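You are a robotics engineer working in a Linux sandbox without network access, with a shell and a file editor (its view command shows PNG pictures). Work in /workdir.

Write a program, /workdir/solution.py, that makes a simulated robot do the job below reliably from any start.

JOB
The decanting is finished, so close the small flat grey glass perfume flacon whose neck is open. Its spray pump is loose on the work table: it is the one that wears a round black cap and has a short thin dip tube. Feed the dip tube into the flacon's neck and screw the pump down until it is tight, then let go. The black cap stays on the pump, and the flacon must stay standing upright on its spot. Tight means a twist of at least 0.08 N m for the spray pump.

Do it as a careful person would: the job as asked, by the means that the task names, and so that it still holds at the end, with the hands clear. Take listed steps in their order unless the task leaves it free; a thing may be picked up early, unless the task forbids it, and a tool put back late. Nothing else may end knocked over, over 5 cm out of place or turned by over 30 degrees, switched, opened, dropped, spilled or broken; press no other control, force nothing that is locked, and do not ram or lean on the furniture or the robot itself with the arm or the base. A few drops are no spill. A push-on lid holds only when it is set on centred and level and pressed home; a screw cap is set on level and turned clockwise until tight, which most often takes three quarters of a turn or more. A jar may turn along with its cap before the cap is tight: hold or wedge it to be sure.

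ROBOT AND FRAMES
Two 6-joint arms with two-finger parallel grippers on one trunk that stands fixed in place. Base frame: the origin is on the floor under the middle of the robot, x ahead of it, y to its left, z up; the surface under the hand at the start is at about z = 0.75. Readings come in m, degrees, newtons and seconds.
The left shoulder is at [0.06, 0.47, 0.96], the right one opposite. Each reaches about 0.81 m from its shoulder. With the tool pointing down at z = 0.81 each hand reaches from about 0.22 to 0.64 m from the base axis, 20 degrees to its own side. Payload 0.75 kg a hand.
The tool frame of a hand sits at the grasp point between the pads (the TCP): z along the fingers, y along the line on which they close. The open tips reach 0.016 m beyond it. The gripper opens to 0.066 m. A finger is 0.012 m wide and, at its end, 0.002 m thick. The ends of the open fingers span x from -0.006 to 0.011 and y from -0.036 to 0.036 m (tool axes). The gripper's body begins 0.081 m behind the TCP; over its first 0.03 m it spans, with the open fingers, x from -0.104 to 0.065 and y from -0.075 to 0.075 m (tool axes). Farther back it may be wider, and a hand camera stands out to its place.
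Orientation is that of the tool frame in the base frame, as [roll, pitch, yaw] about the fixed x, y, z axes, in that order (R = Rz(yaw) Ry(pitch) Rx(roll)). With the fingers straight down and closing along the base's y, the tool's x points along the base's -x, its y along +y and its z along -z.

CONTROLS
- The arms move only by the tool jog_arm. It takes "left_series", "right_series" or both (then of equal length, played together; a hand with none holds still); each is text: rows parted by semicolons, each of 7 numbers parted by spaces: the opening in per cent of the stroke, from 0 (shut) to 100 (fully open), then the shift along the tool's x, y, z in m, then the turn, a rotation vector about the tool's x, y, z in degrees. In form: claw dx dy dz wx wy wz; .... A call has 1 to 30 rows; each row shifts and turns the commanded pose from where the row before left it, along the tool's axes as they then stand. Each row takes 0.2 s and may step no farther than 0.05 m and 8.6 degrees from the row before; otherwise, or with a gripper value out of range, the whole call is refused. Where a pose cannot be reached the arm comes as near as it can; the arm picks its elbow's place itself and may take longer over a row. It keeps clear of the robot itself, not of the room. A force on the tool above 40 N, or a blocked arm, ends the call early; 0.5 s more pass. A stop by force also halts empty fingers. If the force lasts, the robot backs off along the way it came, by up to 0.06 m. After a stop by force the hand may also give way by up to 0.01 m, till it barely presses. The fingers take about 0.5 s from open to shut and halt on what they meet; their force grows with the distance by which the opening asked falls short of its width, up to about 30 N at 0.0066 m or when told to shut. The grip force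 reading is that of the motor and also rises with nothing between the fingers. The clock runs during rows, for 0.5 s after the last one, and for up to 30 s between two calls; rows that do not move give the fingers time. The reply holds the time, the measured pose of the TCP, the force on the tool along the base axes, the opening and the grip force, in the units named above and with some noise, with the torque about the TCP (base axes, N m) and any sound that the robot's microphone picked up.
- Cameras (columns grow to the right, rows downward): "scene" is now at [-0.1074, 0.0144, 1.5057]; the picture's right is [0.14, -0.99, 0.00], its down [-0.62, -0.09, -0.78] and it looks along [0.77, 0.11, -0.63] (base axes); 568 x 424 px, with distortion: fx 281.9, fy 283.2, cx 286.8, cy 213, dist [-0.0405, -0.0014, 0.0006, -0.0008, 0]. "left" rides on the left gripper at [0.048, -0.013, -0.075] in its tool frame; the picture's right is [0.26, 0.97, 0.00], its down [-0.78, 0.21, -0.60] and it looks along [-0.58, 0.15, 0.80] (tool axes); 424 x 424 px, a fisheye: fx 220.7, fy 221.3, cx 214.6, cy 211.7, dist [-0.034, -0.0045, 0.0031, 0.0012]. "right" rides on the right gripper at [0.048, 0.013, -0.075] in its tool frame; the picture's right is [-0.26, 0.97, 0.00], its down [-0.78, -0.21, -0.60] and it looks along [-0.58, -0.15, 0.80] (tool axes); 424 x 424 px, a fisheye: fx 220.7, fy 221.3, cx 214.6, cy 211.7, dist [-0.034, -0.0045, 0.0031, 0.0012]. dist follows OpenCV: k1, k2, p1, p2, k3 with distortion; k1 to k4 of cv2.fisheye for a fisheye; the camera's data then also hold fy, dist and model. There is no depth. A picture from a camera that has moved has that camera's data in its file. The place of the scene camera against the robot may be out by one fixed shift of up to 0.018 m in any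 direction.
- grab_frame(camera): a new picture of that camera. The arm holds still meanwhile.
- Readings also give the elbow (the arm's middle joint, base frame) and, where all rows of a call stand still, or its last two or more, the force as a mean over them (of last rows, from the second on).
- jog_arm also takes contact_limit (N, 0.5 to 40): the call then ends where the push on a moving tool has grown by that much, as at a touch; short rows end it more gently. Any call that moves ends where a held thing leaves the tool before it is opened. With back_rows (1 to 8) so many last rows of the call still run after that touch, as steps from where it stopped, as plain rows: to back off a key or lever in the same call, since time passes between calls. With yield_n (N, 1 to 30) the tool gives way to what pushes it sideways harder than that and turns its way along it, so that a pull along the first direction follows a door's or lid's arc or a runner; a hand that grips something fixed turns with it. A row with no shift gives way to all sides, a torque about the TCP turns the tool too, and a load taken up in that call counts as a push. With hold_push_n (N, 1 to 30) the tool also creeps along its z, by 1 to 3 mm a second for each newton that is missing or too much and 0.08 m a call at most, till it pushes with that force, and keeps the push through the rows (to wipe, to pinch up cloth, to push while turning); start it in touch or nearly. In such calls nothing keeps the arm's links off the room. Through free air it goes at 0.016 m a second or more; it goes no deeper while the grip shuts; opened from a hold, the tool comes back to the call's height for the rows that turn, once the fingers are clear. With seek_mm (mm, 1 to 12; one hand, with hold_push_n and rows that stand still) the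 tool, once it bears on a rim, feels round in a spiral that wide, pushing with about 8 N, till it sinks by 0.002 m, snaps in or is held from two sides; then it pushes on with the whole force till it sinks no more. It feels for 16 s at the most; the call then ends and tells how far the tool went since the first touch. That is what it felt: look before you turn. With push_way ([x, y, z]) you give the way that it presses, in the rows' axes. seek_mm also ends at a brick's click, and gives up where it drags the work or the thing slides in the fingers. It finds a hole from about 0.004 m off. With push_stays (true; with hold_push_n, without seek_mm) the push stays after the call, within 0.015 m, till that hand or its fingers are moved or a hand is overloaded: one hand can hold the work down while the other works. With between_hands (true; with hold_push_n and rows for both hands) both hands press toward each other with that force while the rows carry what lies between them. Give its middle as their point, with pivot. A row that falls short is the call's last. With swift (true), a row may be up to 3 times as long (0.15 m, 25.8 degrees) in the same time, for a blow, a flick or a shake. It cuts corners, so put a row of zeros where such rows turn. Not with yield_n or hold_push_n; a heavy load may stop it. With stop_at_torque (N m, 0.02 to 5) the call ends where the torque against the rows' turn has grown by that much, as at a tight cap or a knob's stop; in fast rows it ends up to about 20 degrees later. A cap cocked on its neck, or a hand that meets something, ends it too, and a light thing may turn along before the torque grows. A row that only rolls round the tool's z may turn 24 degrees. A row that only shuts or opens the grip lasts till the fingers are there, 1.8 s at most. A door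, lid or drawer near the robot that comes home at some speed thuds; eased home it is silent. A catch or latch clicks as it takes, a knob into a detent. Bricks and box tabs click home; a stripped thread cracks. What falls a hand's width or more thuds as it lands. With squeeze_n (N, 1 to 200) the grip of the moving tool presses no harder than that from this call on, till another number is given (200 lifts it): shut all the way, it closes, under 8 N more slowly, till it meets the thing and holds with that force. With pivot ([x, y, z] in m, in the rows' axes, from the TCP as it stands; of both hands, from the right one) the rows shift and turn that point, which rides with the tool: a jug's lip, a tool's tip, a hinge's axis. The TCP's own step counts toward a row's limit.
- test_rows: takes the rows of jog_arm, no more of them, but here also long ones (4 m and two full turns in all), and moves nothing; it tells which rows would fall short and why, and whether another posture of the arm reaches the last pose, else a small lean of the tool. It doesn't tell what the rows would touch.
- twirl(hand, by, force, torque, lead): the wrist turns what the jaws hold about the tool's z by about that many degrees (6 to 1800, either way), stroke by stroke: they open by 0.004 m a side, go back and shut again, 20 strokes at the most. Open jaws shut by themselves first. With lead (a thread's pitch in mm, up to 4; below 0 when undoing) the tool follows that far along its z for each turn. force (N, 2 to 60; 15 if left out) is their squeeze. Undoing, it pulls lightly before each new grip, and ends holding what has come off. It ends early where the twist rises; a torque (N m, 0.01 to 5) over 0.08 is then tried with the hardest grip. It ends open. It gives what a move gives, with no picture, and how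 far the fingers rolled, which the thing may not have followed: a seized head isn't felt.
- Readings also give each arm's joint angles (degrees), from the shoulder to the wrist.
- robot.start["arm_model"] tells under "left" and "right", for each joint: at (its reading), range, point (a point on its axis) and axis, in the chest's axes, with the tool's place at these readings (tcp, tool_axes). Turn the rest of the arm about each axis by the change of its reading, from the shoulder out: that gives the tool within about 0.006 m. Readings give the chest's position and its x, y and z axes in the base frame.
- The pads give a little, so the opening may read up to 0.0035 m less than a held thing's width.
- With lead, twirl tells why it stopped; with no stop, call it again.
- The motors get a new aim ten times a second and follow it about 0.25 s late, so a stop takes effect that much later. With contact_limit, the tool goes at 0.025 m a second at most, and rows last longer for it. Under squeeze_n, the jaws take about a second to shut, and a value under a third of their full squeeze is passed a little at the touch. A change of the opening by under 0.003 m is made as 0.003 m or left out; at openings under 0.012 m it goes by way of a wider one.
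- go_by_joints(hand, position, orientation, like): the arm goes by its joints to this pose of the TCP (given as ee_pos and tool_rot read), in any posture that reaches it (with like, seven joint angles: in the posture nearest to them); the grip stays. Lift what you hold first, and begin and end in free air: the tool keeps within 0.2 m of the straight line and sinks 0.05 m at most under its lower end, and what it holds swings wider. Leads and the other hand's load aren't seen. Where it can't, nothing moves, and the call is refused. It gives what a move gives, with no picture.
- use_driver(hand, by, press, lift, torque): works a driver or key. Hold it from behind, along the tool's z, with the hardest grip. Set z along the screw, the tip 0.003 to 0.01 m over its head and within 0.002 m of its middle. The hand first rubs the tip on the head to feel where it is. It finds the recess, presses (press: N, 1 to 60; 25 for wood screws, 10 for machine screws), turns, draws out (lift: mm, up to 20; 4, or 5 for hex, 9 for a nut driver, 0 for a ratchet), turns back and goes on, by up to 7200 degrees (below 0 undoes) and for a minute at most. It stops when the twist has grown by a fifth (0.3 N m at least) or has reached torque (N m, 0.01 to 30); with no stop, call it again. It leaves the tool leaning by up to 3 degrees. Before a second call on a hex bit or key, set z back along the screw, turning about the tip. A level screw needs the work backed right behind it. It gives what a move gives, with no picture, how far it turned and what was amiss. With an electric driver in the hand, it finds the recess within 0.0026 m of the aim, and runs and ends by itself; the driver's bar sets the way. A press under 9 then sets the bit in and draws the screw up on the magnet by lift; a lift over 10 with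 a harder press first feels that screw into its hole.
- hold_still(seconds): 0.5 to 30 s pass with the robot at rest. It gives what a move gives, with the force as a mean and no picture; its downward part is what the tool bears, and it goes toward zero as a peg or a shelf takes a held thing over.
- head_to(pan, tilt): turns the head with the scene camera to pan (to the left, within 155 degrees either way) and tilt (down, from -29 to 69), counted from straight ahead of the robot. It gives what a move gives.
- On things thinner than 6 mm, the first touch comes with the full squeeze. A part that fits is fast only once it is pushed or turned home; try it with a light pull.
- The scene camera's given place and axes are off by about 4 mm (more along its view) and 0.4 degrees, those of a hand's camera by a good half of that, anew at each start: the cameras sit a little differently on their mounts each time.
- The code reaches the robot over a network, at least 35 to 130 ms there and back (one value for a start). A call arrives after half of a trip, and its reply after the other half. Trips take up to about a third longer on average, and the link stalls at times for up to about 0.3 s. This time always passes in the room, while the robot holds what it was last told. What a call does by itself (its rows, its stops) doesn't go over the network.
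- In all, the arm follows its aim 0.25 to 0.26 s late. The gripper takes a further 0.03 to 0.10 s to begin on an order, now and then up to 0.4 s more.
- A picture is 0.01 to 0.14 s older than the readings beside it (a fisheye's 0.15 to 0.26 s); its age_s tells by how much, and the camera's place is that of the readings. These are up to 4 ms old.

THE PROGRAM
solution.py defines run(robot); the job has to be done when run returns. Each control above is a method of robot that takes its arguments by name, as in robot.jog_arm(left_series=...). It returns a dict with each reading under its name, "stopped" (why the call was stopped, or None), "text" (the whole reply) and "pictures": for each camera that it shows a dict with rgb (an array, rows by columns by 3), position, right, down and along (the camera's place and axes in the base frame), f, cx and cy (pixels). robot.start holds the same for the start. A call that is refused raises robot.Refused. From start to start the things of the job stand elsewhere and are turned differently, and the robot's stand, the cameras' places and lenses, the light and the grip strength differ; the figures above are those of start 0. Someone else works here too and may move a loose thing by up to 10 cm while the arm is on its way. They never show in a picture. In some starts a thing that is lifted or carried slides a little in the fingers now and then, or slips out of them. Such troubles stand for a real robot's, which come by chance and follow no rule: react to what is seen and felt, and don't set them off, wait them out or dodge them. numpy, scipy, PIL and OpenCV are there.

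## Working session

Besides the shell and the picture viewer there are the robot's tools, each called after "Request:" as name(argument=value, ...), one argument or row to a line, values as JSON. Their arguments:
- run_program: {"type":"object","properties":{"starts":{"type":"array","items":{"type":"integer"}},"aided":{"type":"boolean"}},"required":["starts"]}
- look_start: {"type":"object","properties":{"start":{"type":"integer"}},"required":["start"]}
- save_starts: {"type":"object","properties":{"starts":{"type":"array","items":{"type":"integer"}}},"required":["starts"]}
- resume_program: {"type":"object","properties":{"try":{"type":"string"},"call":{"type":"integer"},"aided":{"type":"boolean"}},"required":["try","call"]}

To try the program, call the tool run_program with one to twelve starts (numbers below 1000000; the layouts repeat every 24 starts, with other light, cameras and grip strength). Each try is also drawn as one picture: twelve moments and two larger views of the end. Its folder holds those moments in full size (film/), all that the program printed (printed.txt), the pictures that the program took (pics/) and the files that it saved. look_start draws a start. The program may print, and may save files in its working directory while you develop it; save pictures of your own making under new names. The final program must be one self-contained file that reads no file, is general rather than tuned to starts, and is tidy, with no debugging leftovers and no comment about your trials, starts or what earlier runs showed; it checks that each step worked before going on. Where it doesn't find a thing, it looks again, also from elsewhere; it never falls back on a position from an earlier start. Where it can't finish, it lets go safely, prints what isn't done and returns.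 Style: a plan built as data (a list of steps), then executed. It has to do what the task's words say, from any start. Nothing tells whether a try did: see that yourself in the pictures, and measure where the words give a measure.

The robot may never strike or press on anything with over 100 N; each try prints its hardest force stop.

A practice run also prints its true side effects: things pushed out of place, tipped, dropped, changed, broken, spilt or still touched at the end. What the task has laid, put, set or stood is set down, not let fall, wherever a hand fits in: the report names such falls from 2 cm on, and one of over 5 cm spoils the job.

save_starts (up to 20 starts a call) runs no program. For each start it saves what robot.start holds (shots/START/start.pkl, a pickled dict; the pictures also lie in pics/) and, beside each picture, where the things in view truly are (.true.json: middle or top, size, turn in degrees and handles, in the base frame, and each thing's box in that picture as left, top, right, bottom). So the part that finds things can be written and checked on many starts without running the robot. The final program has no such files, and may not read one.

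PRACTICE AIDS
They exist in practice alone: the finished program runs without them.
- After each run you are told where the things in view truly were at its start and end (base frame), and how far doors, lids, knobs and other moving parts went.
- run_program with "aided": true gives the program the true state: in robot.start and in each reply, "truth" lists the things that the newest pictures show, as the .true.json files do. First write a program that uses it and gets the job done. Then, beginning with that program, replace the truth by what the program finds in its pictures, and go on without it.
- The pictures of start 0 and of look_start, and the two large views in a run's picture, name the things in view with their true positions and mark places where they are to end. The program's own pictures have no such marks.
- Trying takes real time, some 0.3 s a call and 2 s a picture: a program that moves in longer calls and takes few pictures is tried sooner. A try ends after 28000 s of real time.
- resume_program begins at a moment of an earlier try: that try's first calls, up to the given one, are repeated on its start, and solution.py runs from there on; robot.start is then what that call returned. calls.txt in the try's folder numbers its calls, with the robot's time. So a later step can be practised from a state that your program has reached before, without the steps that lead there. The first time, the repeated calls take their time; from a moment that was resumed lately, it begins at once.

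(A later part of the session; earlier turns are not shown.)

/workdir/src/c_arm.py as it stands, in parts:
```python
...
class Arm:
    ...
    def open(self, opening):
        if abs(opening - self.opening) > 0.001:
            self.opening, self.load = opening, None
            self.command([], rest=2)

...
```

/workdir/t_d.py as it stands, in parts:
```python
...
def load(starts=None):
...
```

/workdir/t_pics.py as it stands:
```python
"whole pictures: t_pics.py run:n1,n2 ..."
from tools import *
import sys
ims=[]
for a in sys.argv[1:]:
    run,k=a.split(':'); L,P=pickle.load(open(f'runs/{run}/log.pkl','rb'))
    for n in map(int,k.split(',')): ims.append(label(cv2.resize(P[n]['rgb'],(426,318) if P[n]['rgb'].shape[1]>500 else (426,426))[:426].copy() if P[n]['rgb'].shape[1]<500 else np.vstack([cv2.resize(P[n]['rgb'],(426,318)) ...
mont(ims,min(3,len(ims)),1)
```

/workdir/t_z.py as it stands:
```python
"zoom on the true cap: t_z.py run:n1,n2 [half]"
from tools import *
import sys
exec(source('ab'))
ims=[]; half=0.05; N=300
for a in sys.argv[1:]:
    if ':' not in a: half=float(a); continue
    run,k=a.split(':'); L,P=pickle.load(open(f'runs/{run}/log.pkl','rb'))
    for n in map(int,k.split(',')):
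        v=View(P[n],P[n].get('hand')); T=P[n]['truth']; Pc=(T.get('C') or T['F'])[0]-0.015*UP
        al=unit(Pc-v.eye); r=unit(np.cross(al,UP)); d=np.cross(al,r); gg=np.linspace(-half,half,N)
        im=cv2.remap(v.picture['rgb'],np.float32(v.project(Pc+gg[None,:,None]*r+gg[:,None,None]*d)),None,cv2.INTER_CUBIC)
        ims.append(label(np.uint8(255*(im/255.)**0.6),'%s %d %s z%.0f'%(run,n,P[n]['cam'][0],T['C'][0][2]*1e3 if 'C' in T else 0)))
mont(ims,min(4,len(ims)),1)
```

```bash
cd /workdir; export OMP_NUM_THREADS=1; sed -n 1,124p runs/048_start29/debug.txt | cut -c1-170; python t_pics.py 048_start29:107,110,113,116,128,120
```

```text
raise the hands
== call 0 t 0
look at the neck
== call 0 t 0
find the flacon
== call 0 t 0
  [4 t=6] scene F[ 419 -123  776] y-173 t0
      search flacon 0.63/0.18 [ 429.  -134.3  802. ] az -178
  [6 t=10] right C[524 -30 760] y-114 t90 F[ 419 -123  776] y-173 t0 P[501 -20 760] y-114 t90
      search flacon 0.60/0.07 [ 421.5 -122.1  802. ] az 10
find the pump
== call 6 t 9.8
      search pump 0.85/0.44 [533.7 -40.8 761. ] az 156
      search pump 0.32/0.19 [ 546.3 -415.7  761. ] az -84
  [8 t=16] right C[524 -30 760] y-114 t90 F[ 419 -123  776] y-173 t0
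      search pump 1.00/0.26 [524.4 -32.3 761. ] az 159
    plan_feed_grip (np.float64(inf), 'left')
take the pump to move it
== call 8 t 15.8
    plan_carry (np.float64(2.9), 'right', [-20, 0, -16])
  [11 t=26] right C[524 -30 760] y-114 t90 F[ 419 -123  776] y-173 t0 P[501 -20 760] y-114 t90
      search pump 1.24/0.61 [525.  -27.9 761. ] az 159
      pump 1.24 moved [ 0.   1.2 -4.3] err [ 1.   3.4 -3.3] ax [-0.94  0.35  0.  ] 
      search flacon 0.06/0.04 [633.1 -70.7 802. ] az 94
    plan_carry (np.float64(3.0), 'left', [-35, 180, 8])
    move right to [518.3 -29.2 833.4] miss [ 0.4 -0.  -0.1] F [-14. -18.   3.] call 13
  [14 t=29] right C[524 -30 760] y-114 t90 F[ 419 -123  776] y-173 t0 P[501 -20 760] y-114 t90
      pump 1.29 moved [ 0.1  1.3 -2.4] err [ 1.   3.5 -1.4] ax [-0.93  0.36  0.  ] 
    move right to [518.3 -28.4 803.4] miss [-0.5  0.5 -1.8] F [6. 7. 3.] call 16
  [17 t=32] right C[524 -30 760] y-114 t90 F[ 419 -123  776] y-173 t0 P[501 -20 760] y-114 t90
      pump 1.38 moved [-1.6  1.3 -3.7] err [-0.6  4.1 -2.7] ax [-0.93  0.36  0.  ] 
    move right to [516.7 -28.4 787.4] miss [ 0.6 -0.2  0.2] F [5. 6. 5.] call 19
  [20 t=34] right C[524 -30 760] y-114 t90 F[ 419 -123  776] y-173 t0 P[501 -20 760] y-114 t90
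      pump 1.21 moved [ 0.2  2.6 -4.5] err [-0.5  5.5 -3.5] ax [-0.94  0.34  0.  ] 
    lower True by 15.6 [517.8 -27.6 772. ] [14. 16. 10.] call 38
    relax [517.8 -27.6 772. ] [14. 16. 10.] -> [517.8 -27.4 772.3] [-6. -6. -0.] strain [-0.9  0.   0.5  1.6  0.9 -0.1] call 39
  [40 t=54] right C[524 -30 760] y-114 t90 F[ 419 -123  776] y-173 t0 P[501 -20 760] y-114 t90
      pump 1.30 moved [-0.3  1.9 -3.7] err [-0.8  5.5 -2.7] ax [-0.94  0.34  0.  ] 
    shut ('right', 0.0207, 20.2, array([ 0.5184, -0.0285,  0.7722]), array([-5.4, -4.7, -0.2]))
  [42] stop stopped in row 5 (right hand): the held thing left the tool; the commanded pose is now the measured one None
setback: the right arm was stopped: stopped in row 5 (right hand): the held thing left the tool; the commanded pose is now the measured one
raise the hands
== call 42 t 57.5
    relax [518.3 -28.4 846.9] [6. 9. 1.] -> [518.7 -28.6 847.3] [-2. -4. -6.] strain [-0.1  0.  -0.6  1.   0.7 -0.2] call 43
    move right to [518.6 -28.7 885. ] miss [-0.3  0.7  6.5] F [-4. -2. -8.] call 45
look at the neck
== call 45 t 61.1
find the flacon
== call 45 t 61.1
  [48 t=67] scene F[ 419 -123  776] y-173 t0
      search flacon 0.64/0.12 [ 429.7 -135.6  802. ] az 5
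  [51 t=72] right C[515  67 760] y174 t90 F[ 419 -123  776] y-173 t0
      search flacon 0.60/0.06 [ 421.8 -122.2  802. ] az 10
find the pump
== call 51 t 71.7
      search pump 1.02/0.26 [524.4  55.9 761. ] az 82
      search pump 0.28/0.19 [ 538.8 -418.6  761. ] az -86
  [54 t=81] left C[515  67 760] y174 t90 F[ 419 -123  776] y-173 t0 P[517  92 760] y174 t90
      search pump 1.20/0.42 [502.9  58.1 761. ] az 82
    plan_feed_grip (np.float64(inf), 'left')
take the pump to move it
== call 54 t 81.2
    plan_carry (np.float64(1.1), 'left', [-15, 0, -8])
  [57 t=91] left C[515  67 760] y174 t90 F[ 419 -123  776] y-173 t0
      search pump 1.30/0.70 [517.9  59.  761. ] az 83
      pump 1.30 moved [ 0.4  0.5 -3.6] err [ 3.3 -7.5 -2.6] ax [0.11 0.99 0.  ] 
      search flacon 0.10/0.06 [515.6  69.1 802. ] az 87
    plan_carry (np.float64(1.3), 'left', [-20, 180, -8])
    move left to [517.   62.9 831.1] miss [-0.8  1.1 -2. ] F [-17.  13.   1.] call 60
  [61 t=95] left C[515  67 760] y174 t90 F[ 419 -123  776] y-173 t0 P[517  92 760] y174 t90
      pump 1.26 moved [-0.7  2.3 -3.2] err [ 2.3 -5.7 -2.2] ax [0.12 0.99 0.  ] 
    move left to [516.3  64.7 801.1] miss [-0.8  1.  -1.5] F [-16.  13.   1.] call 64
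  [65 t=99] left C[515  67 760] y174 t90 F[ 419 -123  776] y-173 t0 P[517  92 760] y174 t90
      pump 1.27 moved [-0.2  3.2 -3.6] err [ 2.  -3.  -2.6] ax [0.12 0.99 0.  ] 
    move left to [515.9  67.2 785.1] miss [ 0.2  0.3 -0.4] F [ 3. -2.  5.] call 66
  [67 t=100] left C[515  67 760] y174 t90 F[ 419 -123  776] y-173 t0 P[517  92 760] y174 t90
      pump 1.37 moved [-0.4  1.8 -3.9] err [ 1.5 -1.9 -2.9] ax [0.12 0.99 0.  ] 
    lower True by 12.0 [516.2  67.4 772.7] [14. -7. 14.] call 78
    relax [516.2  67.4 772.7] [14. -7. 14.] -> [513.9  65.9 773.4] [1. 0. 0.] strain [-0.3  0.1  0.1 -2.6 -1.1  0.1] call 79
  [80 t=113] left C[515  67 760] y174 t90 F[ 419 -123  776] y-173 t0 P[517  92 760] y174 t90
      pump 1.27 moved [ 0.1  2.9 -6. ] err [ 1.5  0.2 -5. ] ax [0.1  0.99 0.  ] 
    shut ('left', 0.0204, 19.6, array([0.5139, 0.0655, 0.7737]), array([-5.3,  4.2,  0.7]))
    move left to [513.9  65.5 848.7] miss [ 0.2 -0.4 -1.6] F [ 1. -0. -8.] call 82
  [83 t=115] left C[516  61 801] y100 t32 F[ 419 -123  776] y-173 t0 P[518  75 780] y100 t32
setback: the pump has slipped out of the fingers
raise the hands
== call 83 t 115.2
  [84] stop stopped in row 1 (left hand): the held thing left the tool; the commanded pose is now the measured one None
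    relax [514.1  65.1 847.1] [ 1. -0. -8.] -> [514.1  64.2 848.3] [ 8. -8.  2.] strain [ 0.   0.9 -0.3  0.   0.2  0. ] call 84
    move left to [513.4  65.1 885. ] miss [-0.7  0.5  5.9] F [-0. -1. -8.] call 86
look at the neck
== call 86 t 118.9
find the flacon
== call 86 t 118.9
  [89 t=124] scene F[ 419 -123  776] y-173 t0
      search flacon 0.61/0.17 [ 428.4 -134.1  802. ] az 4
  [91 t=128] right C[544  38 760] y-18 t90 F[ 419 -123  776] y-173 t0 P[551  62 760] y-18 t90
      search flacon 0.60/0.04 [ 421.8 -122.1  802. ] az 10
find the pump
== call 91 t 127.8
      search pump 0.81/0.18 [550.   26.2 761. ] az 70
      search pump 0.20/0.16 [ 622.5 -109.2  761. ] az 98
  [95 t=139] left C[544  38 760] y-18 t90 F[ 419 -123  776] y-173 t0 P[551  62 760] y-18 t90
      search pump 1.11/0.42 [533.3  30.7 761. ] az 69
    plan_feed_grip (np.float64(inf), 'left')
take the pump to move it
== call 95 t 138.9
    plan_carry (np.float64(2.9), 'right', [35, 0, -8])
  [98 t=149] right C[544  38 760] y-18 t90 F[ 419 -123  776] y-173 t0 P[551  62 760] y-18 t90
      search pump 0.62/0.20 [544.   15.2 761. ] az 73
      search pump 0.62/0.20 [544.   15.2 761. ] az 73
setback: the pump is not where it was seen
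raise the hands
== call 98 t 149.0
    move right to [530.2  24.8 885. ] miss [ 0.4 -0.6  1.5] F [-3. -3. -8.] call 99
look at the neck
== call 99 t 151.9
find the flacon
== call 99 t 151.9
  [102 t=157] scene F[ 419 -123  776] y-173 t0
      search flacon 0.62/0.11 [ 428.6 -134.2  802. ] az 3
  [104 t=160] right C[544  38 760] y-18 t90 F[ 419 -123  776] y-173 t0 P[551  62 760] y-18 t90
      search flacon 0.60/0.04 [ 421.8 -122.   802. ] az 10
find the pump
```

View /workdir/m.png

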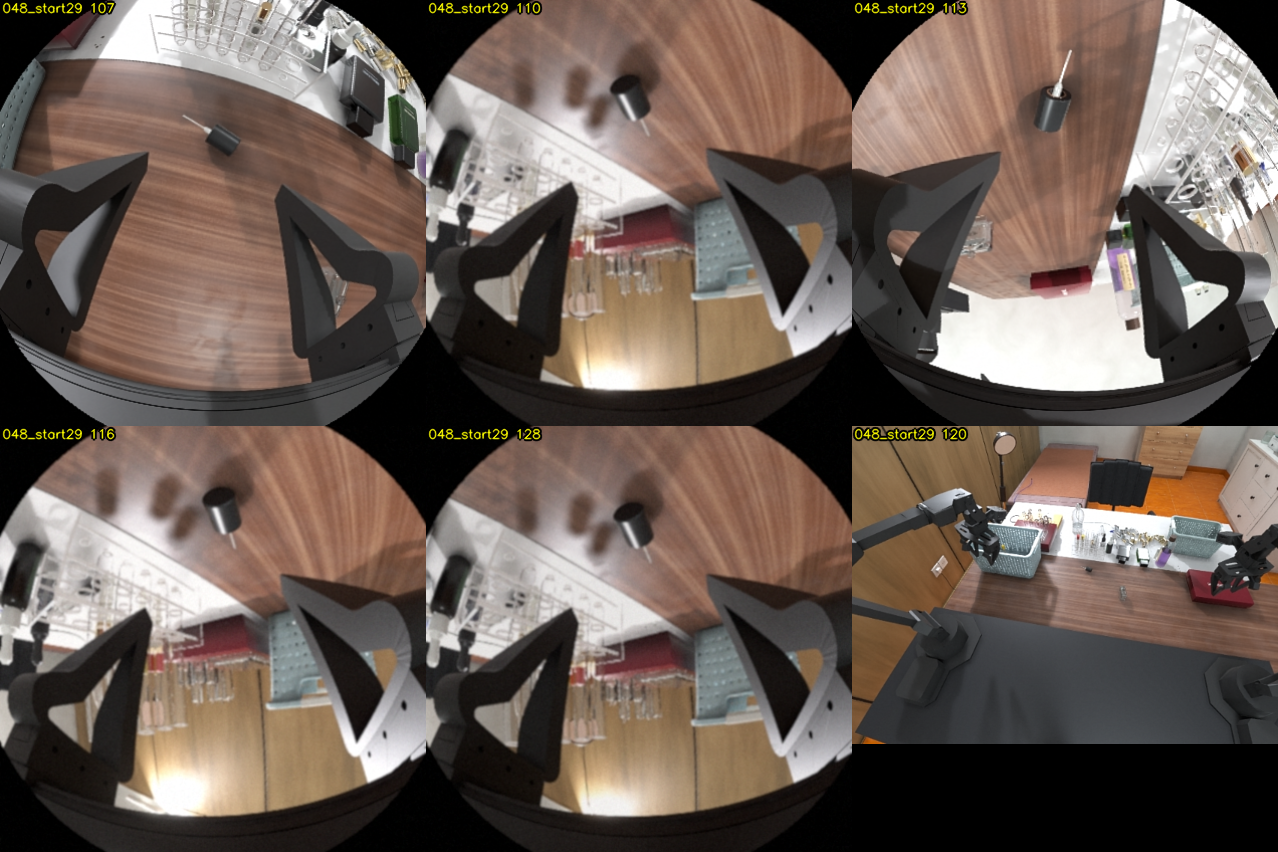

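```bash
cd /workdir; export OMP_NUM_THREADS=1; python t_pics.py 048_start29:20,40,67,80,83; ls runs/048_start29 runs/048_start29/film | head -40; grep -n -i "slip\|left the tool\|fell\|dropp" runs/0[34]*/debug.txt | cut -c1-160 | head -30
```

```text
runs/048_start29:
calls.txt
debug.txt
film
film.png
log.pkl
pics
printed.txt
solution.py

runs/048_start29/film:
00_0s.png
01_24s.png
02_46s.png
03_81s.png
04_106s.png
05_132s.png
06_170s.png
07_206s.png
08_251s.png
09_336s.png
10_409s.png
11_464s.png
runs/030_start51/debug.txt:62:  [37] stop stopped in row 12 (left hand): the held thing left the tool; the commanded pose is now the measured one None
runs/030_start51/debug.txt:63:setback: the left arm was stopped: stopped in row 12 (left hand): the held thing left the tool; the commanded pose is now the meas
runs/032_start51/debug.txt:56:  [37] stop stopped in row 5 (left hand): the held thing left the tool; the commanded pose is now the measured one None
runs/032_start51/debug.txt:57:setback: the left arm was stopped: stopped in row 5 (left hand): the held thing left the tool; the commanded pose is now the measu
runs/048_start29/debug.txt:40:  [42] stop stopped in row 5 (right hand): the held thing left the tool; the commanded pose is now the measured one None
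runs/048_start29/debug.txt:41:setback: the right arm was stopped: stopped in row 5 (right hand): the held thing left the tool; the commanded pose is now the mea
runs/048_start29/debug.txt:85:setback: the pump has slipped out of the fingers
runs/048_start29/debug.txt:88:  [84] stop stopped in row 1 (left hand): the held thing left the tool; the commanded pose is now the measured one None
```

View /workdir/m.png

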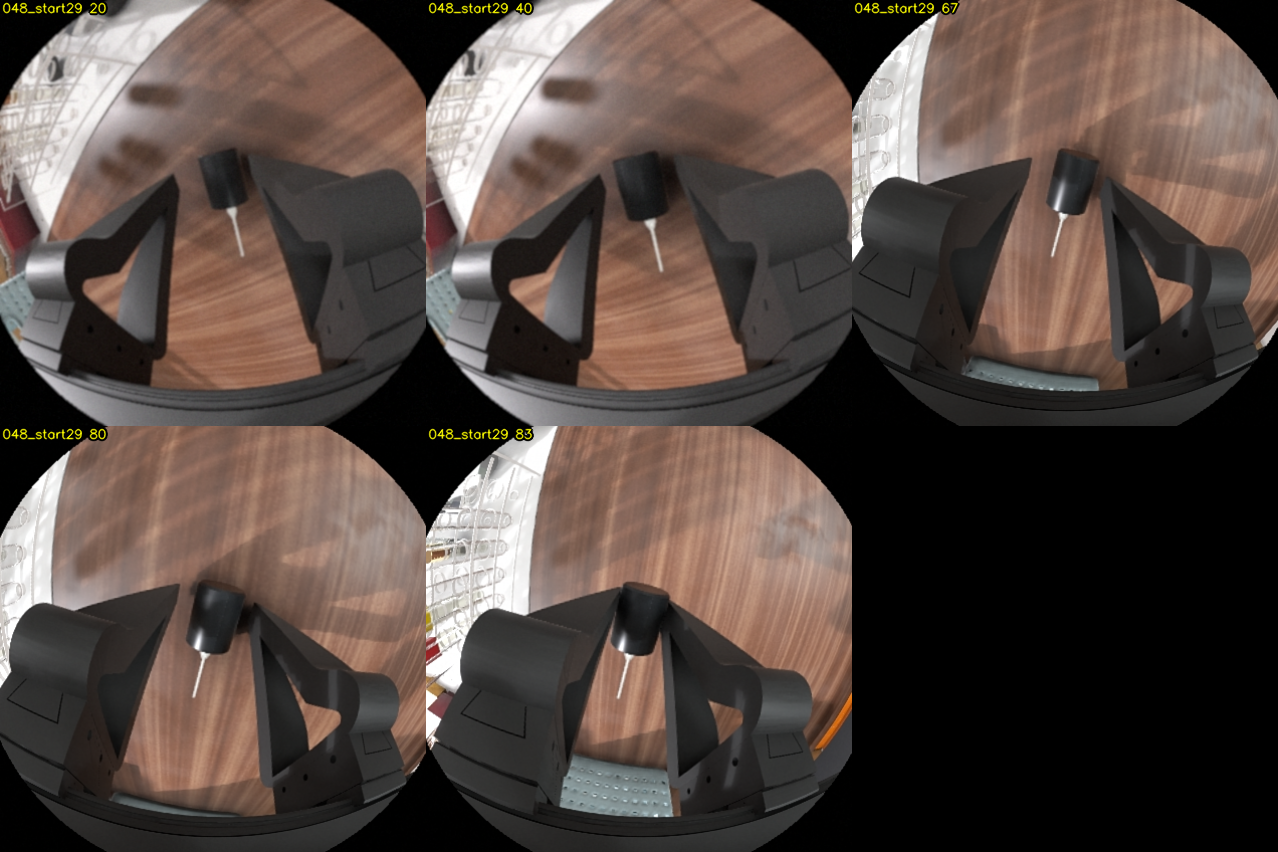

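```bash
cd /workdir; export OMP_NUM_THREADS=1; awk '/hold the pump over the neck/{f=1} f' runs/048_start30/debug.txt | head -75 | cut -c1-190; echo ......; awk '/hold the pump over the neck/{f=1} f' runs/048_start27/debug.txt | grep -n -B14 "out of sight" | cut -c1-190
```

```text
hold the pump over the neck
== call 90 t 105.7
    plan_feed (np.int64(350), array([ 0.471, -0.041,  0.823]), array([ 0.  ,  0.87, -0.5 ]), array([-0.  ,  0.5 ,  0.87]))
  [94 t=119] right C[400  35 878] y90 t3 F[457  43 776] y-78 t0 P[401  35 853] y90 t3
      seek flacon 0.70 moved [6.4 6.3 5.2] err [11.2  3.5  5.2] ax [ 0.01 -0.03  1.  ]
      flacon 1.06 moved [-0.7 -4.1  1.5] err [10.4 -0.6  6.8] ax [-0.01 -0.04  1.  ] yaw 2
  [95 t=119] left C[400  35 878] y90 t3 F[457  43 776] y-78 t0 P[401  35 853] y90 t3
      seek flacon 0.61 moved [ 2.  21.1 -6.4] err [ 6.8 18.3 -6.4] ax [-0.01 -0.01  1.  ]
      flacon 0.93 moved [1.  0.8 0.4] err [ 7.7 19.1 -6. ] ax [-0.    0.01  1.  ] yaw 4
    move left to [459.3  64.2 869.8] miss [-0.7 -0.1 -1.5] F [-7. 14.  3.] call 97
  [98 t=123] left C[453  46 864] y91 t3 F[457  43 776] y-78 t0 P[454  46 839] y91 t3
      flacon 0.79 moved [ 1.1 -4.2  1.3] err [ 8.8 15.  -4.6] ax [-0.    0.03  1.  ] yaw 3
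      flacon 1.27 moved [0.1 0.1 0.5] err [ 8.9 15.1 -4.2] ax [-0.    0.03  1.  ] yaw 3
      pump 0.51 moved [ 0.   1.3 -0.4] err [11.  17.5 -4.8] ax [ 0.    0.01 -1.  ] 
      pump 0.47 moved [-0.  -1.3  0.3] err [11.  14.8 -4.1] ax [-0.   -0.02 -1.  ] 
      seek pump 0.54 moved [ 4.  -1.  -0.1] err [15.1 15.2 -4.6] ax [ 0.1  -0.05 -0.99]
  [99 t=123] right C[453  46 865] y91 t3 F[457  43 776] y-78 t0 P[454  46 839] y91 t3
      seek pump 1.21 moved [-5.9  3.5 -1.2] err [6.6 3.9 4.3] ax [ 0.12 -0.07 -0.99]
aim the tube at the mouth
== call 99 t 122.7
  [100 t=123] left C[453  46 865] y91 t3 F[457  43 776] y-78 t0 P[454  46 840] y91 t3
      flacon 1.26 moved [-0.3  0.3 -0.3] err [ 8.7 15.4 -4.5] ax [-0.    0.03  1.  ] yaw 3
      pump 0.57 moved [-0.   1.2 -0.5] err [11.  17.4 -5.9] ax [ 0.    0.01 -1.  ] 
      pump 0.46 moved [-0.  -1.5  0.4] err [11.  14.7 -5. ] ax [-0.   -0.02 -1.  ] 
      seek pump 0.56 moved [ 9.4 -2.6 -1.7] err [20.4 13.5 -7.1] ax [ 0.31 -0.17 -0.94]
  [101 t=123] right C[453  46 865] y91 t3 F[457  43 776] y-78 t0 P[454  46 840] y91 t3
      flacon 1.07 moved [-0. -0. -0.] err [10.4 -0.6  6.7] ax [-0.01 -0.04  1.  ] yaw 2
      flacon 1.07 moved [-0.  -0.1 -0.2] err [10.4 -0.7  6.6] ax [-0.01 -0.04  1.  ] yaw 2
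      pump 1.21 moved [0.  0.1 0.2] err [6.7 4.  4.5] ax [ 0.12 -0.07 -0.99] 
    sight_mouth way [  5.2  -3.5 -60.8] tube [ 0.072  0.038 -0.997] TRUE [  4.  -3. -63.] [ 0.04  0.   -1.  ] t3 ERR [ 1.2 -0.5  2.2]
    move left to [464.5  61.  863.7] miss [ 0.7  0.4 -0.4] F [-3.  2.  3.] call 105
  [106 t=128] left C[459  44 859] y91 t2 F[457  43 776] y-78 t0 P[458  43 834] y91 t2
      flacon 1.30 moved [-0.3 -0.7 -0.2] err [ 8.4 14.7 -4.7] ax [-0.    0.03  1.  ] yaw 3
      pump 0.39 moved [ 0.   1.2 -0.1] err [10.9 17.5 -5.4] ax [-0.07 -0.01 -1.  ] 
      pump 0.25 moved [ 0.3 -4.1  2. ] err [11.2 12.2 -3.3] ax [-0.07  0.23 -0.97] 
      seek pump 0.66 moved [-5.8  3.7 -3.8] err [ 5.1 20.1 -9. ] ax [ 0.69 -0.1  -0.72]
  [107 t=128] right C[459  44 859] y91 t2 F[457  43 776] y-78 t0 P[458  43 834] y91 t2
      flacon 1.04 moved [-0. -0. -0.] err [10.4 -0.6  6.7] ax [-0.01 -0.04  1.  ] yaw 2
      flacon 0.97 moved [-1.4  2.   2.8] err [9.  1.3 9.5] ax [-0.07 -0.05  1.  ] yaw -1
      pump 1.24 moved [-0.2  2.1 -1.8] err [7.2 5.4 4.1] ax [ 0.03 -0.1  -0.99] 
    sight_mouth way [  8.9  -9.2 -64.9] tube [ 0.166 -0.187 -0.968] TRUE [ -2.  -1. -57.] [-0.04 -0.04 -1.  ] t2 ERR [10.9 -8.2 -7.9]
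    move left to [476.3  49.8 851.7] miss [-0.4 -0.2 -0.6] F [-11.  14.   2.] call 109
  [110 t=132] left C[472  36 848] y92 t14 F[457  43 776] y-78 t0 P[468  40 823] y92 t14
      flacon 1.19 moved [-3.3 -2.9 -2.7] err [ 5.  11.8 -7.3] ax [-0.    0.03  1.  ] yaw 3
      pump -0.03 moved [0.1 0.3 0.4] err [ 0.8 19.1 -8.7] ax [ 0.56  0.05 -0.83] 
      pump 0.27 moved [ 2.  -4.3  3.8] err [ 2.7 14.4 -5.3] ax [ 0.56  0.03 -0.83] 
      seek pump 0.68 moved [ 7.2 -5.4  2.5] err [ 7.9 13.3 -6.6] ax [-0.11  0.14 -0.98]
  [111 t=132] right C[472  36 848] y92 t14 F[457  43 776] y-78 t0 P[468  41 823] y92 t14
      flacon 1.04 moved [-0.  -0.1 -0.1] err [10.4 -0.7  6.6] ax [-0.01 -0.04  1.  ] yaw 2
      flacon 0.93 moved [-0.3  1.6  2.2] err [10.1  1.   8.8] ax [-0.   -0.04  1.  ] yaw 3
      pump 0.78 moved [4.6 6.8 1.2] err [9.2 8.6 1.7] ax [-0.16  0.08 -0.98] 
    sight_mouth way [-14.4   6.7 -47.4] tube [-0.147  0.167 -0.975] TRUE [-15.   7. -46.] [-0.15  0.19 -0.97] t14 ERR [ 0.6 -0.3 -1.4]
    move left to [460.2  57.9 859.4] miss [-0.4 -0.9  0.2] F [ 10. -16.  -8.] call 112
  [113 t=135] left C[454  40 856] y91 t2 F[457  43 776] y-78 t0 P[453  40 831] y91 t2
      flacon 1.14 moved [2.5 2.8 2.3] err [ 7.5 14.6 -5. ] ax [-0.    0.03  1.  ] yaw 3
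      pump 0.39 moved [-0.1 -0.5 -0.4] err [11.1 14.7 -5.6] ax [ 0.03 -0.03 -1.  ] 
      pump 0.41 moved [ 0.   4.4 -0.7] err [11.2 19.6 -5.9] ax [ 0.03 -0.11 -0.99] 
      seek pump 0.64 moved [  1.    7.7 -12.1] err [ 12.2  22.9 -17.3] ax [ 0.77 -0.15 -0.62]
  [114 t=135] right C[454  40 856] y91 t2 F[457  43 776] y-78 t0 P[453  40 831] y91 t2
      flacon 1.07 moved [0.1 0.  0. ] err [10.4 -0.7  6.6] ax [-0.01 -0.04  1.  ] yaw 2
      flacon 1.09 moved [ 0.3 -0.1 -0.1] err [10.7 -0.7  6.5] ax [-0.01 -0.04  1.  ] yaw 2
      pump 1.18 moved [-5.4 -1.3 -4. ] err [ 5.8 10.6 -0.1] ax [ 0.02 -0.08 -1.  ] 
    sight_mouth way [ 22.9 -15.4 -63.9] tube [ 0.347 -0.447 -0.824] TRUE [  3.   3. -54.] [-0.04  0.   -1.  ] t2 ERR [ 19.9 -18.4  -9.9]
    move left to [489.5  32.9 848.7] miss [-0.4 -0.7  0.1] F [-16.  22.   0.] call 116
  [117 t=140] left C[486  25 846] y89 t34 F[457  43 776] y-78 t0 P[478  36 825] y89 t34
      flacon 1.05 moved [-5.6 -6.6 -4.7] err [ 1.9  8.  -9.7] ax [-0.01  0.04  1.  ] yaw 3
      pump 0.06 moved [-0.5  1.3 -0.2] err [  2.1  23.2 -14.6] ax [ 0.5   0.18 -0.84] 
      pump 0.24 moved [-2.   7.6  0.4] err [  0.6  29.5 -14. ] ax [ 0.55 -0.   -0.83] 
      seek pump 0.65 moved [  6.1 -11.5   3.5] err [  8.7  10.3 -11. ] ax [-0.19  0.4  -0.89]
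  [118 t=140] right C[486  25 846] y89 t34 F[457  43 776] y-78 t0 P[478  36 825] y89 t34
      flacon 1.01 moved [-0.  -0.  -0.1] err [10.4 -0.7  6.6] ax [-0.01 -0.04  1.  ] yaw 2
      flacon 1.00 moved [-1.2  2.   2.9] err [9.3 1.3 9.5] ax [-0.06 -0.05  1.  ] yaw -0
      pump 0.25 moved [-5.7 -1.   3. ] err [-4.4  2.  -0. ] ax [-0.24  0.35 -0.91] 
setback: the neck or the tube is out of sight
raise the hands
......
49-      flacon 0.79 moved [0. 0. 0.] err [11.8 20.9 -1.3] ax [-0.    0.03  1.  ] yaw 2
50-      flacon 0.80 moved [ 0.2 -0.2  0.4] err [12.  20.7 -0.9] ax [-0.01  0.02  1.  ] yaw 3
51-      pump 0.42 moved [-0.6  0.7 -1.4] err [20.7 18.5 -4.1] ax [ 0.07  0.05 -1.  ] 
52-    sight_mouth way [ -0.4  -0.3 -55.9] tube [-0.004  0.062 -0.998] TRUE [  0.   0. -61.] [-0.04 -0.33 -0.94] t19 ERR [-0.4 -0.3  5.1]
53-    move right to [438.7  65.6 874.3] miss [0.2 0.5 0.3] F [-13. -14.   1.] call 106
54-  [107 t=127] right C[438  66 863] y14 t23 F[438  66 776] y-92 t0 P[437  57 840] y14 t23
55-      flacon 1.01 moved [-1.4  1.2  0.8] err [1.5 7.7 6.2] ax [-0.01 -0.    1.  ] yaw -3
56-      pump 1.04 moved [ 0.  -0.1 -0.1] err [2.7 6.2 3.9] ax [-0.04 -0.3  -0.95] 
57-      pump 1.02 moved [-0.3 -0.1 -0.2] err [2.4 6.2 3.7] ax [-0.03 -0.3  -0.95] 
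58-      seek pump 1.12 moved [ 0.3  0.1 -0.2] err [3.  6.3 3.8] ax [-0.05 -0.28 -0.96]
59-  [108 t=127] left C[438  66 863] y14 t23 F[438  66 776] y-92 t0 P[437  57 840] y14 t23
60-      flacon 0.81 moved [0.  0.  0.1] err [11.9 20.9 -1.3] ax [-0.    0.03  1.  ] yaw 2
61-      flacon 0.82 moved [ 0.1 -0.1  0.3] err [12.  20.8 -1.1] ax [-0.01  0.02  1.  ] yaw 4
62-      pump 0.39 moved [1.5 0.5 1.1] err [22.1 18.6 -4.1] ax [ 0.09  0.03 -1.  ] 
63:setback: the neck or the tube is out of sight
```

```bash
cd /workdir; awk '/sink the pump onto the neck/{f=1} f' runs/048_start28/debug.txt | head -100 | cut -c1-190
```

```text
sink the pump onto the neck
== call 113 t 129.3
  [114 t=129] left C[441  58 835] y-114 t1 F[444  59 776] y131 t0 P[442  59 810] y-114 t1
      flacon 0.82 moved [ 0.4  1.6 -0.9] err [-9.1 -2.6 -3. ] ax [-0.09  0.02  1.  ] yaw -5
      pump 0.96 moved [0.  0.4 0.2] err [-3.9 -2.3 -2.7] ax [-0.01  0.   -1.  ] 
      pump 0.64 moved [-0.1 -0.7  0.7] err [-3.9 -3.3 -2.1] ax [-0.02 -0.16 -0.99] 
  [115 t=129] right C[441  58 835] y-114 t1 F[444  59 776] y131 t0 P[442  59 810] y-114 t1
      flacon 1.04 moved [ 0. -0. -0.] err [-11.1  -0.4  -6.7] ax [-0.04 -0.04  1.  ] yaw 5
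      flacon 1.05 moved [ 0.1 -0.1 -0.2] err [-11.   -0.5  -6.8] ax [-0.04 -0.04  1.  ] yaw 6
      pump 1.15 moved [ 0.8 -0.1 -0.6] err [-13.2   5.1 -10.2] ax [ 0.07 -0.01 -1.  ] 
    sight_mouth way [  1.7   1.  -33.8] tube [ 0.003  0.016 -1.   ] TRUE [  3.   1. -33.] [ 0.04  0.04 -1.  ] t1 ERR [-1.3 -0.  -0.8]
    lower False by 17.9 [431.2  61.3 819. ] [ 1. -5.  4.] call 125
    lower True by 1.5 [431.6  60.1 817.5] [ 2. -6.  8.] call 130
  [131 t=145] left C[445  58 816] y-114 t1 F[444  59 776] y131 t0
      flacon 0.51 moved [0.4 0.3 5.4] err [-8.7 -2.3  2.4] ax [-0.09  0.02  1.  ] yaw -4
      pump 0.62 moved [-0.  -0.4  0.1] err [-4.5 -2.7 -2.9] ax [-0.01 -0.01 -1.  ] 
      pump 0.64 moved [-0.  -0.4  0.1] err [-4.5 -2.7 -2.9] ax [-0.01 -0.01 -1.  ] 
  [132 t=145] right C[445  58 816] y-114 t1 F[444  59 776] y131 t0
      flacon 0.55 moved [0. 0. 0.] err [-11.1  -0.4  -6.7] ax [-0.04 -0.04  1.  ] yaw 5
      flacon 0.59 moved [1.4 0.5 0.2] err [-9.7  0.1 -6.5] ax [-0.   -0.03  1.  ] yaw 6
      pump 0.67 moved [ 1.2  0.2 -0.2] err [-12.5   5.1 -10.9] ax [ 0.07 -0.02 -1.  ] 
    sight_mouth way [ -1.9   1.3 -10.7] tube [ 0.007  0.004 -1.   ]
leave the pump on the neck
== call 132 t 145.0
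    relax [431.6  60.1 817.5] [ 2. -6.  8.] -> [431.9  60.5 817.6] [-1. -0. -1.] strain [ 0.3  0.   0.6 -0.4 -0.7  2.6] call 133
    move left to [415.6  65.6 885.8] miss [-2.1 -1.  -0.8] F [  6. -14.  -8.] call 136
bring the fingers round the cap
== call 136 t 150.4
    plan_stroke ('left', 150, array([ 0.06,  0.03, -1.  ]), array([-0.9 , -0.42, -0.07]))
  [140 t=161] left C[449  58 814] y-118 t18 F[444  59 776] y131 t0
      seek closed 1.02 moved [10.5 -8.8 -5.1] err [  1.9 -11.1  -5.1] ax [0.01 0.09 1.  ]
      closed 1.03 moved [ 1.2 -1.  -4. ] err [  3.1 -12.1  -9.1] ax [0.02 0.09 1.  ] yaw -1
    capped True cap 0.47 body 0.55
    move left to [446.1  48.9 842.9] miss [ 0.4 -1.7  0.3] F [-14.  16.   2.] call 142
  [143 t=165] left C[449  58 814] y-118 t18 F[444  59 776] y131 t0
      seek closed 1.13 moved [-0.6  2.1  3. ] err [  2.5 -10.   -6.1] ax [0.05 0.07 1.  ]
      closed 1.13 moved [0.  0.1 0.1] err [  2.5 -10.   -6. ] ax [0.05 0.07 1.  ] yaw -1
    capped True cap 0.48 body 0.65
    move left to [446.9  49.6 821. ] miss [ 1.1 -0.5  0.5] F [-20.  20.   0.] call 146
    move left to [447.1  49.4 819.1] miss [ 0.8 -1.8  2. ] F [ 10. -12.  -3.] call 151
  [152 t=174] left C[449  58 814] y-118 t18 F[444  59 776] y131 t0
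      seek closed 1.19 moved [1.2 0.2 0.1] err [ 3.7 -9.8 -5.8] ax [0.06 0.07 1.  ]
      closed 1.19 moved [-0.   0.1  0.1] err [ 3.7 -9.7 -5.7] ax [0.06 0.08 1.  ] yaw -1
    capped True cap 0.50 body 0.69
    learn lean 5.6 tilt [-4.4  3.   0. ]
    move left to [448.4  50.3 819.3] miss [ 0.1  0.9 -1.2] F [ 9. -8.  4.] call 154
  [155 t=178] left C[449  58 814] y-118 t18 F[444  59 776] y131 t0
      seek closed 0.95 moved [-2.9  5.5  9. ] err [ 0.7 -4.2  3.2] ax [ 0.16 -0.03  0.99]
      closed 0.95 moved [0.  0.1 0.2] err [ 0.8 -4.   3.4] ax [ 0.17 -0.03  0.99] yaw -2
    capped True cap 0.43 body 0.52
    learn lean 9.2 tilt [0.1 9.8 0. ]
setback: the left arm cannot reach there
raise the hands
== call 155 t 178.1
    move left to [448.5  51.2 885. ] miss [ 0.2 -1.8  0.4] F [-4.  4. -8.] call 156
look at the neck
== call 156 t 180.4
  [158 t=182] left C[449  58 814] y-118 t18 F[444  59 776] y131 t0
      seek closed 0.94 moved [ 1.7 -2.6 -1.1] err [ 2.5 -6.7  2.3] ax [ 0.13 -0.01  0.99]
      closed 0.94 moved [-0.  -0.8 -1.3] err [ 2.5 -7.5  1. ] ax [ 0.13 -0.02  0.99] yaw 1
    capped True cap 0.47 body 0.48
bring the fingers round the cap
== call 158 t 182.3
    plan_stroke ('left', 120, array([ 0.13,  0.04, -0.99]), array([-0.96, -0.26, -0.14]))
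  [160 t=186] left C[449  58 814] y-118 t18 F[444  59 776] y131 t0
      seek closed 0.98 moved [-0.1 -3.7 -4.5] err [  2.3 -11.3  -3.5] ax [0.03 0.07 1.  ]
      closed 1.00 moved [ 1.6 -1.3 -6.2] err [  4.  -12.5  -9.7] ax [0.03 0.08 1.  ] yaw -0
    capped True cap 0.48 body 0.52
    move left to [445.1  50.2 842.1] miss [-0.7  0.  -0.7] F [-15.  17.   2.] call 161
  [162 t=189] left C[449  58 814] y-118 t18 F[444  59 776] y131 t0
      seek closed 1.15 moved [1.4 1.3 0.1] err [  5.4 -11.3  -9.6] ax [0.03 0.07 1.  ]
      closed 1.15 moved [-0.  0. -0.] err [  5.4 -11.3  -9.6] ax [0.03 0.07 1.  ] yaw -0
    capped True cap 0.51 body 0.64
    move left to [448.9  49.  817.4] miss [1.  0.  0.7] F [-15.  16.   2.] call 163
    move left to [449.4  48.5 815.4] miss [ 0.9 -0.6  0.7] F [-14.  15.   2.] call 164
  [165 t=191] left C[449  58 814] y-118 t18 F[444  59 776] y131 t0
      seek closed 1.13 moved [-0.3  1.   3.6] err [  5.  -10.2  -6. ] ax [0.04 0.07 1.  ]
      closed 1.13 moved [-0.1 -0.   0.2] err [  4.9 -10.2  -5.8] ax [0.04 0.08 1.  ] yaw 0
    capped True cap 0.52 body 0.61
    learn lean 4.9 tilt [-4.   2.5  0. ]
    move left to [449.7  50.2 819.1] miss [-0.6  0.3  0.9] F [-20.  19.   0.] call 166
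  [167 t=195] left C[449  58 814] y-118 t18 F[444  59 776] y131 t0
      seek closed 0.99 moved [-3.   4.9 10.7] err [ 1.9 -5.3  4.8] ax [0.14 0.   0.99]
      closed 0.99 moved [ 0. -0.  0.] err [ 1.9 -5.4  4.8] ax [ 0.14 -0.    0.99] yaw -0
    capped True cap 0.45 body 0.55
    learn lean 8.1 tilt [-0.8  7.9  0. ]
    move left to [448.1  53.7 829.8] miss [ 0.2 -0.5 -1.2] F [-20.  24.  -1.] call 168
  [169 t=200] left C[449  58 814] y-118 t18 F[444  59 776] y131 t0
      seek closed 1.06 moved [ 1.1 -2.1 -0.7] err [ 3.1 -7.4  4.1] ax [ 0.17 -0.03  0.99]
      closed 1.06 moved [ 0.1  0.1 -0.2] err [ 3.1 -7.3  4. ] ax [ 0.16 -0.04  0.99] yaw 13
    capped True cap 0.64 body 0.42
    learn lean -6.5 tilt [1.  8.8 0. ]
    move left to [449.6  51.2 827.9] miss [ 0.  -0.5  0.1] F [-23.  26.  -0.] call 171
  [172 t=203] left C[449  58 814] y-118 t18 F[444  59 776] y131 t0
      seek closed 1.00 moved [ 0.6  0.6 -0.9] err [ 3.7 -6.7  3.1] ax [ 0.18 -0.01  0.98]
      closed 1.00 moved [-0.4 -0.3  0.9] err [ 3.3 -7.   4. ] ax [ 0.16 -0.04  0.99] yaw 15
    capped True cap 0.61 body 0.39
    come_round -2.3
screw the pump down
== call 172 t 202.7
```

```bash
cd /workdir; export OMP_NUM_THREADS=1; awk '/screw the pump down/{f=1} f' runs/048_start28/debug.txt | grep -v "^ *seek\|relax\|^      closed" | head -70 | cut -c1-170; python t_z.py 048_start28:131,132,140,152,155,169 0.04;  grep -h -A0 "sight_mouth" runs/0[34]*/debug.txt | grep -v TRUE | cut -c1-80 | head -40
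```

```text
screw the pump down
== call 172 t 202.7
    move left to [449.7  51.5 825.9] miss [0.6 0.2 0.6] F [-20.  22.  -1.] call 177
    shut ('left', 0.02, 25.9, array([0.4504, 0.051 , 0.8285]), array([ 5.2, -6. , -0.6]))
    bear_along [450.4  51.  828.5] [ 5. -6. -1.] -> [447.7  50.3 825. ] [ 18. -22.  12.] strain [-1.5  1.5  0.1  1.1  0.5 -0.5] call 180
    bear_along [447.6  50.3 824.9] [ 17. -18.  13.] -> [451.3  48.9 826. ] [-14.  14.   0.] strain [-0.6  0.4 -0.9 -0.1  1.3 -0.7] call 183
    bear_along [451.7  49.1 827.6] [-17.  17.   0.] -> [451.   47.  825.6] [-21.  20.  10.] strain [-1.8  1.6  1.5 -0.5 -2.2 -2.5] call 186
    bear_along [451.3  46.6 825.6] [ 4. -5. 14.] -> [449.3  52.8 826.1] [-24.  19.   2.] strain [-1.1  1.1  0.6 -0.4  0.4 -1.6] call 189
    move left to [450.9  52.  837.4] miss [ 1.9 -0.6  2. ] F [ 22. -20.  -2.] call 194
    twist turned 0 [ 0.02 -0.03  0.01  0.02]
    move left to [449.7  51.5 827.9] miss [ 0.5  0.2 -1. ] F [-22.  26.  -0.] call 195
  [196 t=232] left C[447  57 811] y117 t0 F[447  57 776] y126 t0
    capped True cap 0.46 body 0.40
    come_round 19.2
    move left to [450.3  52.  816.1] miss [ 0.5 -0.2  0. ] F [ 6. -6.  5.] call 197
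    shut ('left', 0.0205, 26.1, array([0.4514, 0.0514, 0.8154]), array([ 22.6, -24.1,   2.6]))
    bear_along [451.4  51.4 815.4] [ 23. -24.   3.] -> [450.9  51.6 814.9] [-8.  9.  8.] strain [0.1 1.7 0.  0.6 1.1 0. ] call 200
    bear_along [450.9  51.5 814.9] [-18.  18.   8.] -> [452.5  48.6 814.6] [ 18. -20.   5.] strain [-1.   0.2  1.   0.5 -1.7 -1.5] call 203
    bear_along [452.7  48.5 814.6] [ 16. -18.   4.] -> [453.9  48.8 814.7] [-18.  16.  10.] strain [-0.4  2.2 -0.8 -0.2  2.3 -2.3] call 206
    bear_along [453.9  48.8 814.7] [-17.  14.  10.] -> [446.5  51.4 815.9] [-24.  18.   5.] strain [-2.7  1.8 -2.4 -1.7  3.  -0.8] call 209
    move left to [447.7  52.2 821. ] miss [ 0.9 -0.7  1.7] F [ 17. -16.  -6.] call 214
    twist turned 101 [-0.02 -0.03 -0.06 -0.03]
    move left to [450.3  52.  818.1] miss [-0.7  0.1 -0.1] F [-21.  24.  -0.] call 215
  [216 t=255] left C[439  57 810] y0 t0 F[439  57 776] y104 t0
    capped True cap 0.52 body 0.30
    come_round 12.5
    move left to [440.3  51.9 819. ] miss [-0.3 -0.7  0.3] F [ 23. -26.  -4.] call 217
    shut ('left', 0.0205, 26.4, array([0.4386, 0.0514, 0.819 ]), array([ 2.3, -2.5,  0.5]))
    move left to [447.9  50.7 819. ] miss [-1.2 -0.5  0.8] F [-24.  25.   1.] call 220
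    bear_along [446.7  50.2 819.8] [-24.  25.   1.] -> [446.5  50.7 819. ] [-19.  21.   6.] strain [ 0.5  1.5  1.3  0.2 -1.3  0.5] call 221
    bear_along [446.5  50.6 819. ] [-0.  1.  9.] -> [450.7  49.6 818.3] [ 19. -20.   5.] strain [-0.3  0.2  0.6  1.4 -2.1 -1.7] call 224
    bear_along [450.8  49.4 818.4] [ 16. -17.   5.] -> [454.3  49.7 817.9] [-19.  19.  10.] strain [-0.1  2.  -0.4  1.5  0.3 -0.6] call 227
    bear_along [454.5  49.5 817.9] [-15.  16.  10.] -> [451.6  52.3 818.6] [-24.  21.   4.] strain [-1.2  1.6 -1.9 -0.6  2.5  1. ] call 230
    move left to [452.2  52.5 825. ] miss [-0.2  0.3 -2.4] F [ -4.   3. -10.] call 235
    twist turned 208 [ 0.01 -0.04 -0.01 -0.05]
    move left to [448.4  50.7 821. ] miss [-0.3  0.7 -0.1] F [-23.  26.   0.] call 236
  [237 t=280] left C[443  56 810] y-121 t0 F[443  56 776] y89 t0
    capped True cap 0.51 body 0.30
    come_round 13.2
    move left to [444.   50.9 819.3] miss [ 0.1 -0.7 -0.2] F [ 25. -26.  -4.] call 238
    shut ('left', 0.0205, 25.9, array([0.443 , 0.0499, 0.8187]), array([ 4.3, -6.3, -0.6]))
    bear_along [443.   49.9 818.7] [ 4. -6. -1.] -> [442.9  50.1 818.3] [-8.  9.  9.] strain [ 0.3  1.5  1.4  0.6 -1.1 -0. ] call 241
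    bear_along [443.   50.1 818.2] [-7.  9.  9.] -> [448.1  49.2 817.6] [ 19. -19.   6.] strain [ 0.2  0.4 -0.1  1.3 -0.  -0.5] call 244
    bear_along [448.1  49.  817.6] [ 16. -16.   5.] -> [451.1  48.1 817.6] [-4.  5. 11.] strain [-0.2  2.1 -0.4  1.   1.5  0. ] call 247
    bear_along [451.2  48.  817.6] [-3.  4. 13.] -> [448.6  51.3 818.1] [-23.  20.   3.] strain [-1.2  1.6 -1.4 -0.5  2.9 -0.4] call 250
    move left to [449.7  50.8 827.4] miss [-0.3  0.2 -1.2] F [-2.  1. -8.] call 255
    twist turned 315 [-0.02 -0.01 -0.01 -0.02]
    move left to [444.   50.9 821.3] miss [0.5 0.6 0.7] F [-10.  11.   1.] call 256
  [257 t=304] left C[442  55 809] y116 t0 F[442  55 776] y68 t0
    capped False cap 0.27 body 0.17
setback: the cap is not to be seen on the flacon
raise the hands
== call 257 t 304.0
setback: the left arm cannot reach there
raise the hands
== call 257 t 304.0
setback: the left arm cannot reach there
raise the hands
== call 257 t 304.0
setback: the left arm cannot reach there
raise the hands
== call 257 t 304.0
setback: the left arm cannot reach there
raise the hands
== call 257 t 304.0
setback: the left arm cannot reach there
raise the hands
== call 257 t 304.0
setback: the left arm cannot reach there
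raise the hands
--
--
--
--
--
--
--
--
--
    sight_mouth way [  0.5   3.8 -11.5] tube [-0.011  0.064 -0.998]
--
--
--
--
--
--
    sight_mouth way [ -3.6  -3.4 -20.4] tube [ 0.011  0.029 -1.   ]
--
--
--
--
--
--
--
--
--
--
--
--
--
--
--
--
--
--
--
--
--
--
--
```

View /workdir/m.png

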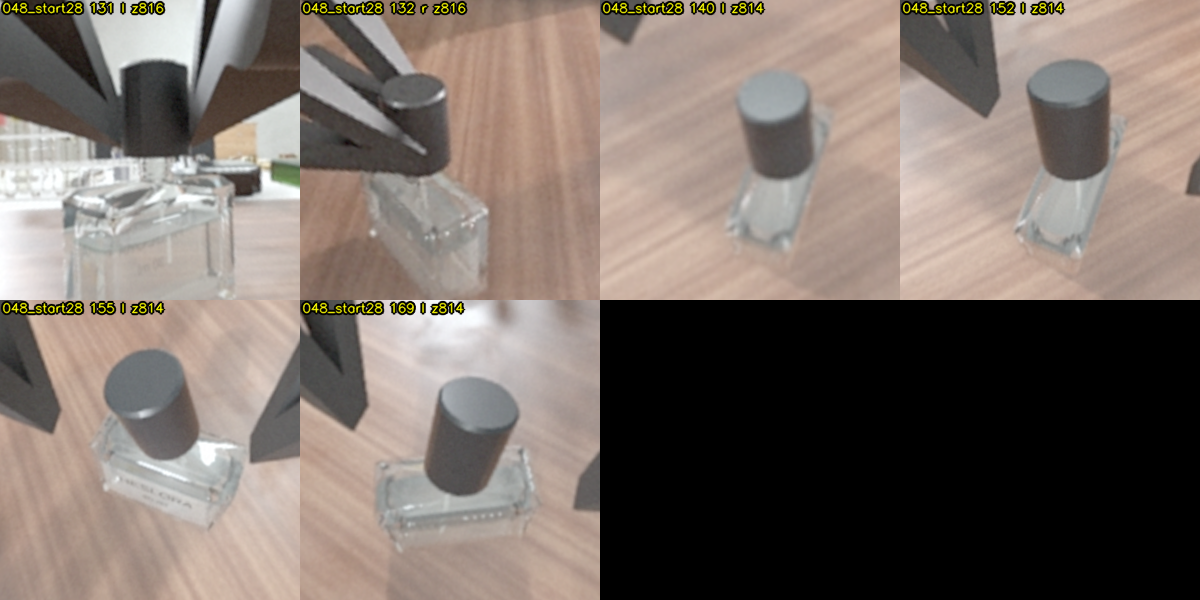

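```bash
cd /workdir; export OMP_NUM_THREADS=1; cat > t_seat.py <<'E'
import sys,re,glob,pickle,numpy as np
np.set_printoptions(precision=1,suppress=True,linewidth=200,floatmode='fixed',sign=' ')
for d in sorted(sum([glob.glob(f'runs/{a}*') for a in sys.argv[1:]],[])):
    try: L,P=pickle.load(open(f'{d}/log.pkl','rb'))
    except Exception: continue
    M=[e for e in L if e['op']=='mouth']; C=[e for e in L if e['op']=='cmd' and 'side' in e]
    for a,b in zip(M,M[1:]):
        if b['shown']!=0: continue
        pa,pb=P[a['n']-1],P[b['n']-1]
        if pa.get('hand') is None: continue
        tr=pb['hand'][0]-pa['hand'][0]
        T=pb['truth']; 
        nxt=[n for n in sorted(P) if n>b['n'] and 'C' in P[n].get('truth',{})]
        t2=P[nxt[0]]['truth']['C'] if nxt else None
        print(d[5:],'pred %.1f'%((a['out'][0][2]-tr[2])*1e3),'seen',b['out'][0]*1e3,'true',(T['F'][0]+[0,0,.026]-T['C'][0])*1e3 if 'C' in T and 'F' in T else None,'after z%.0f t%.0f'%(t2[0][2]*1e3,t2[2]) if t2 else '', 'lands',sum(1 for e in M if e['shown']==0.033))
E
python t_seat.py 02 03 04
```

```text
Traceback (most recent call last):
  File "/workdir/t_seat.py", line 8, in <module>
    if b['shown']!=0: continue
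       ~^^^^^^^^^
KeyError: 'shown'
```

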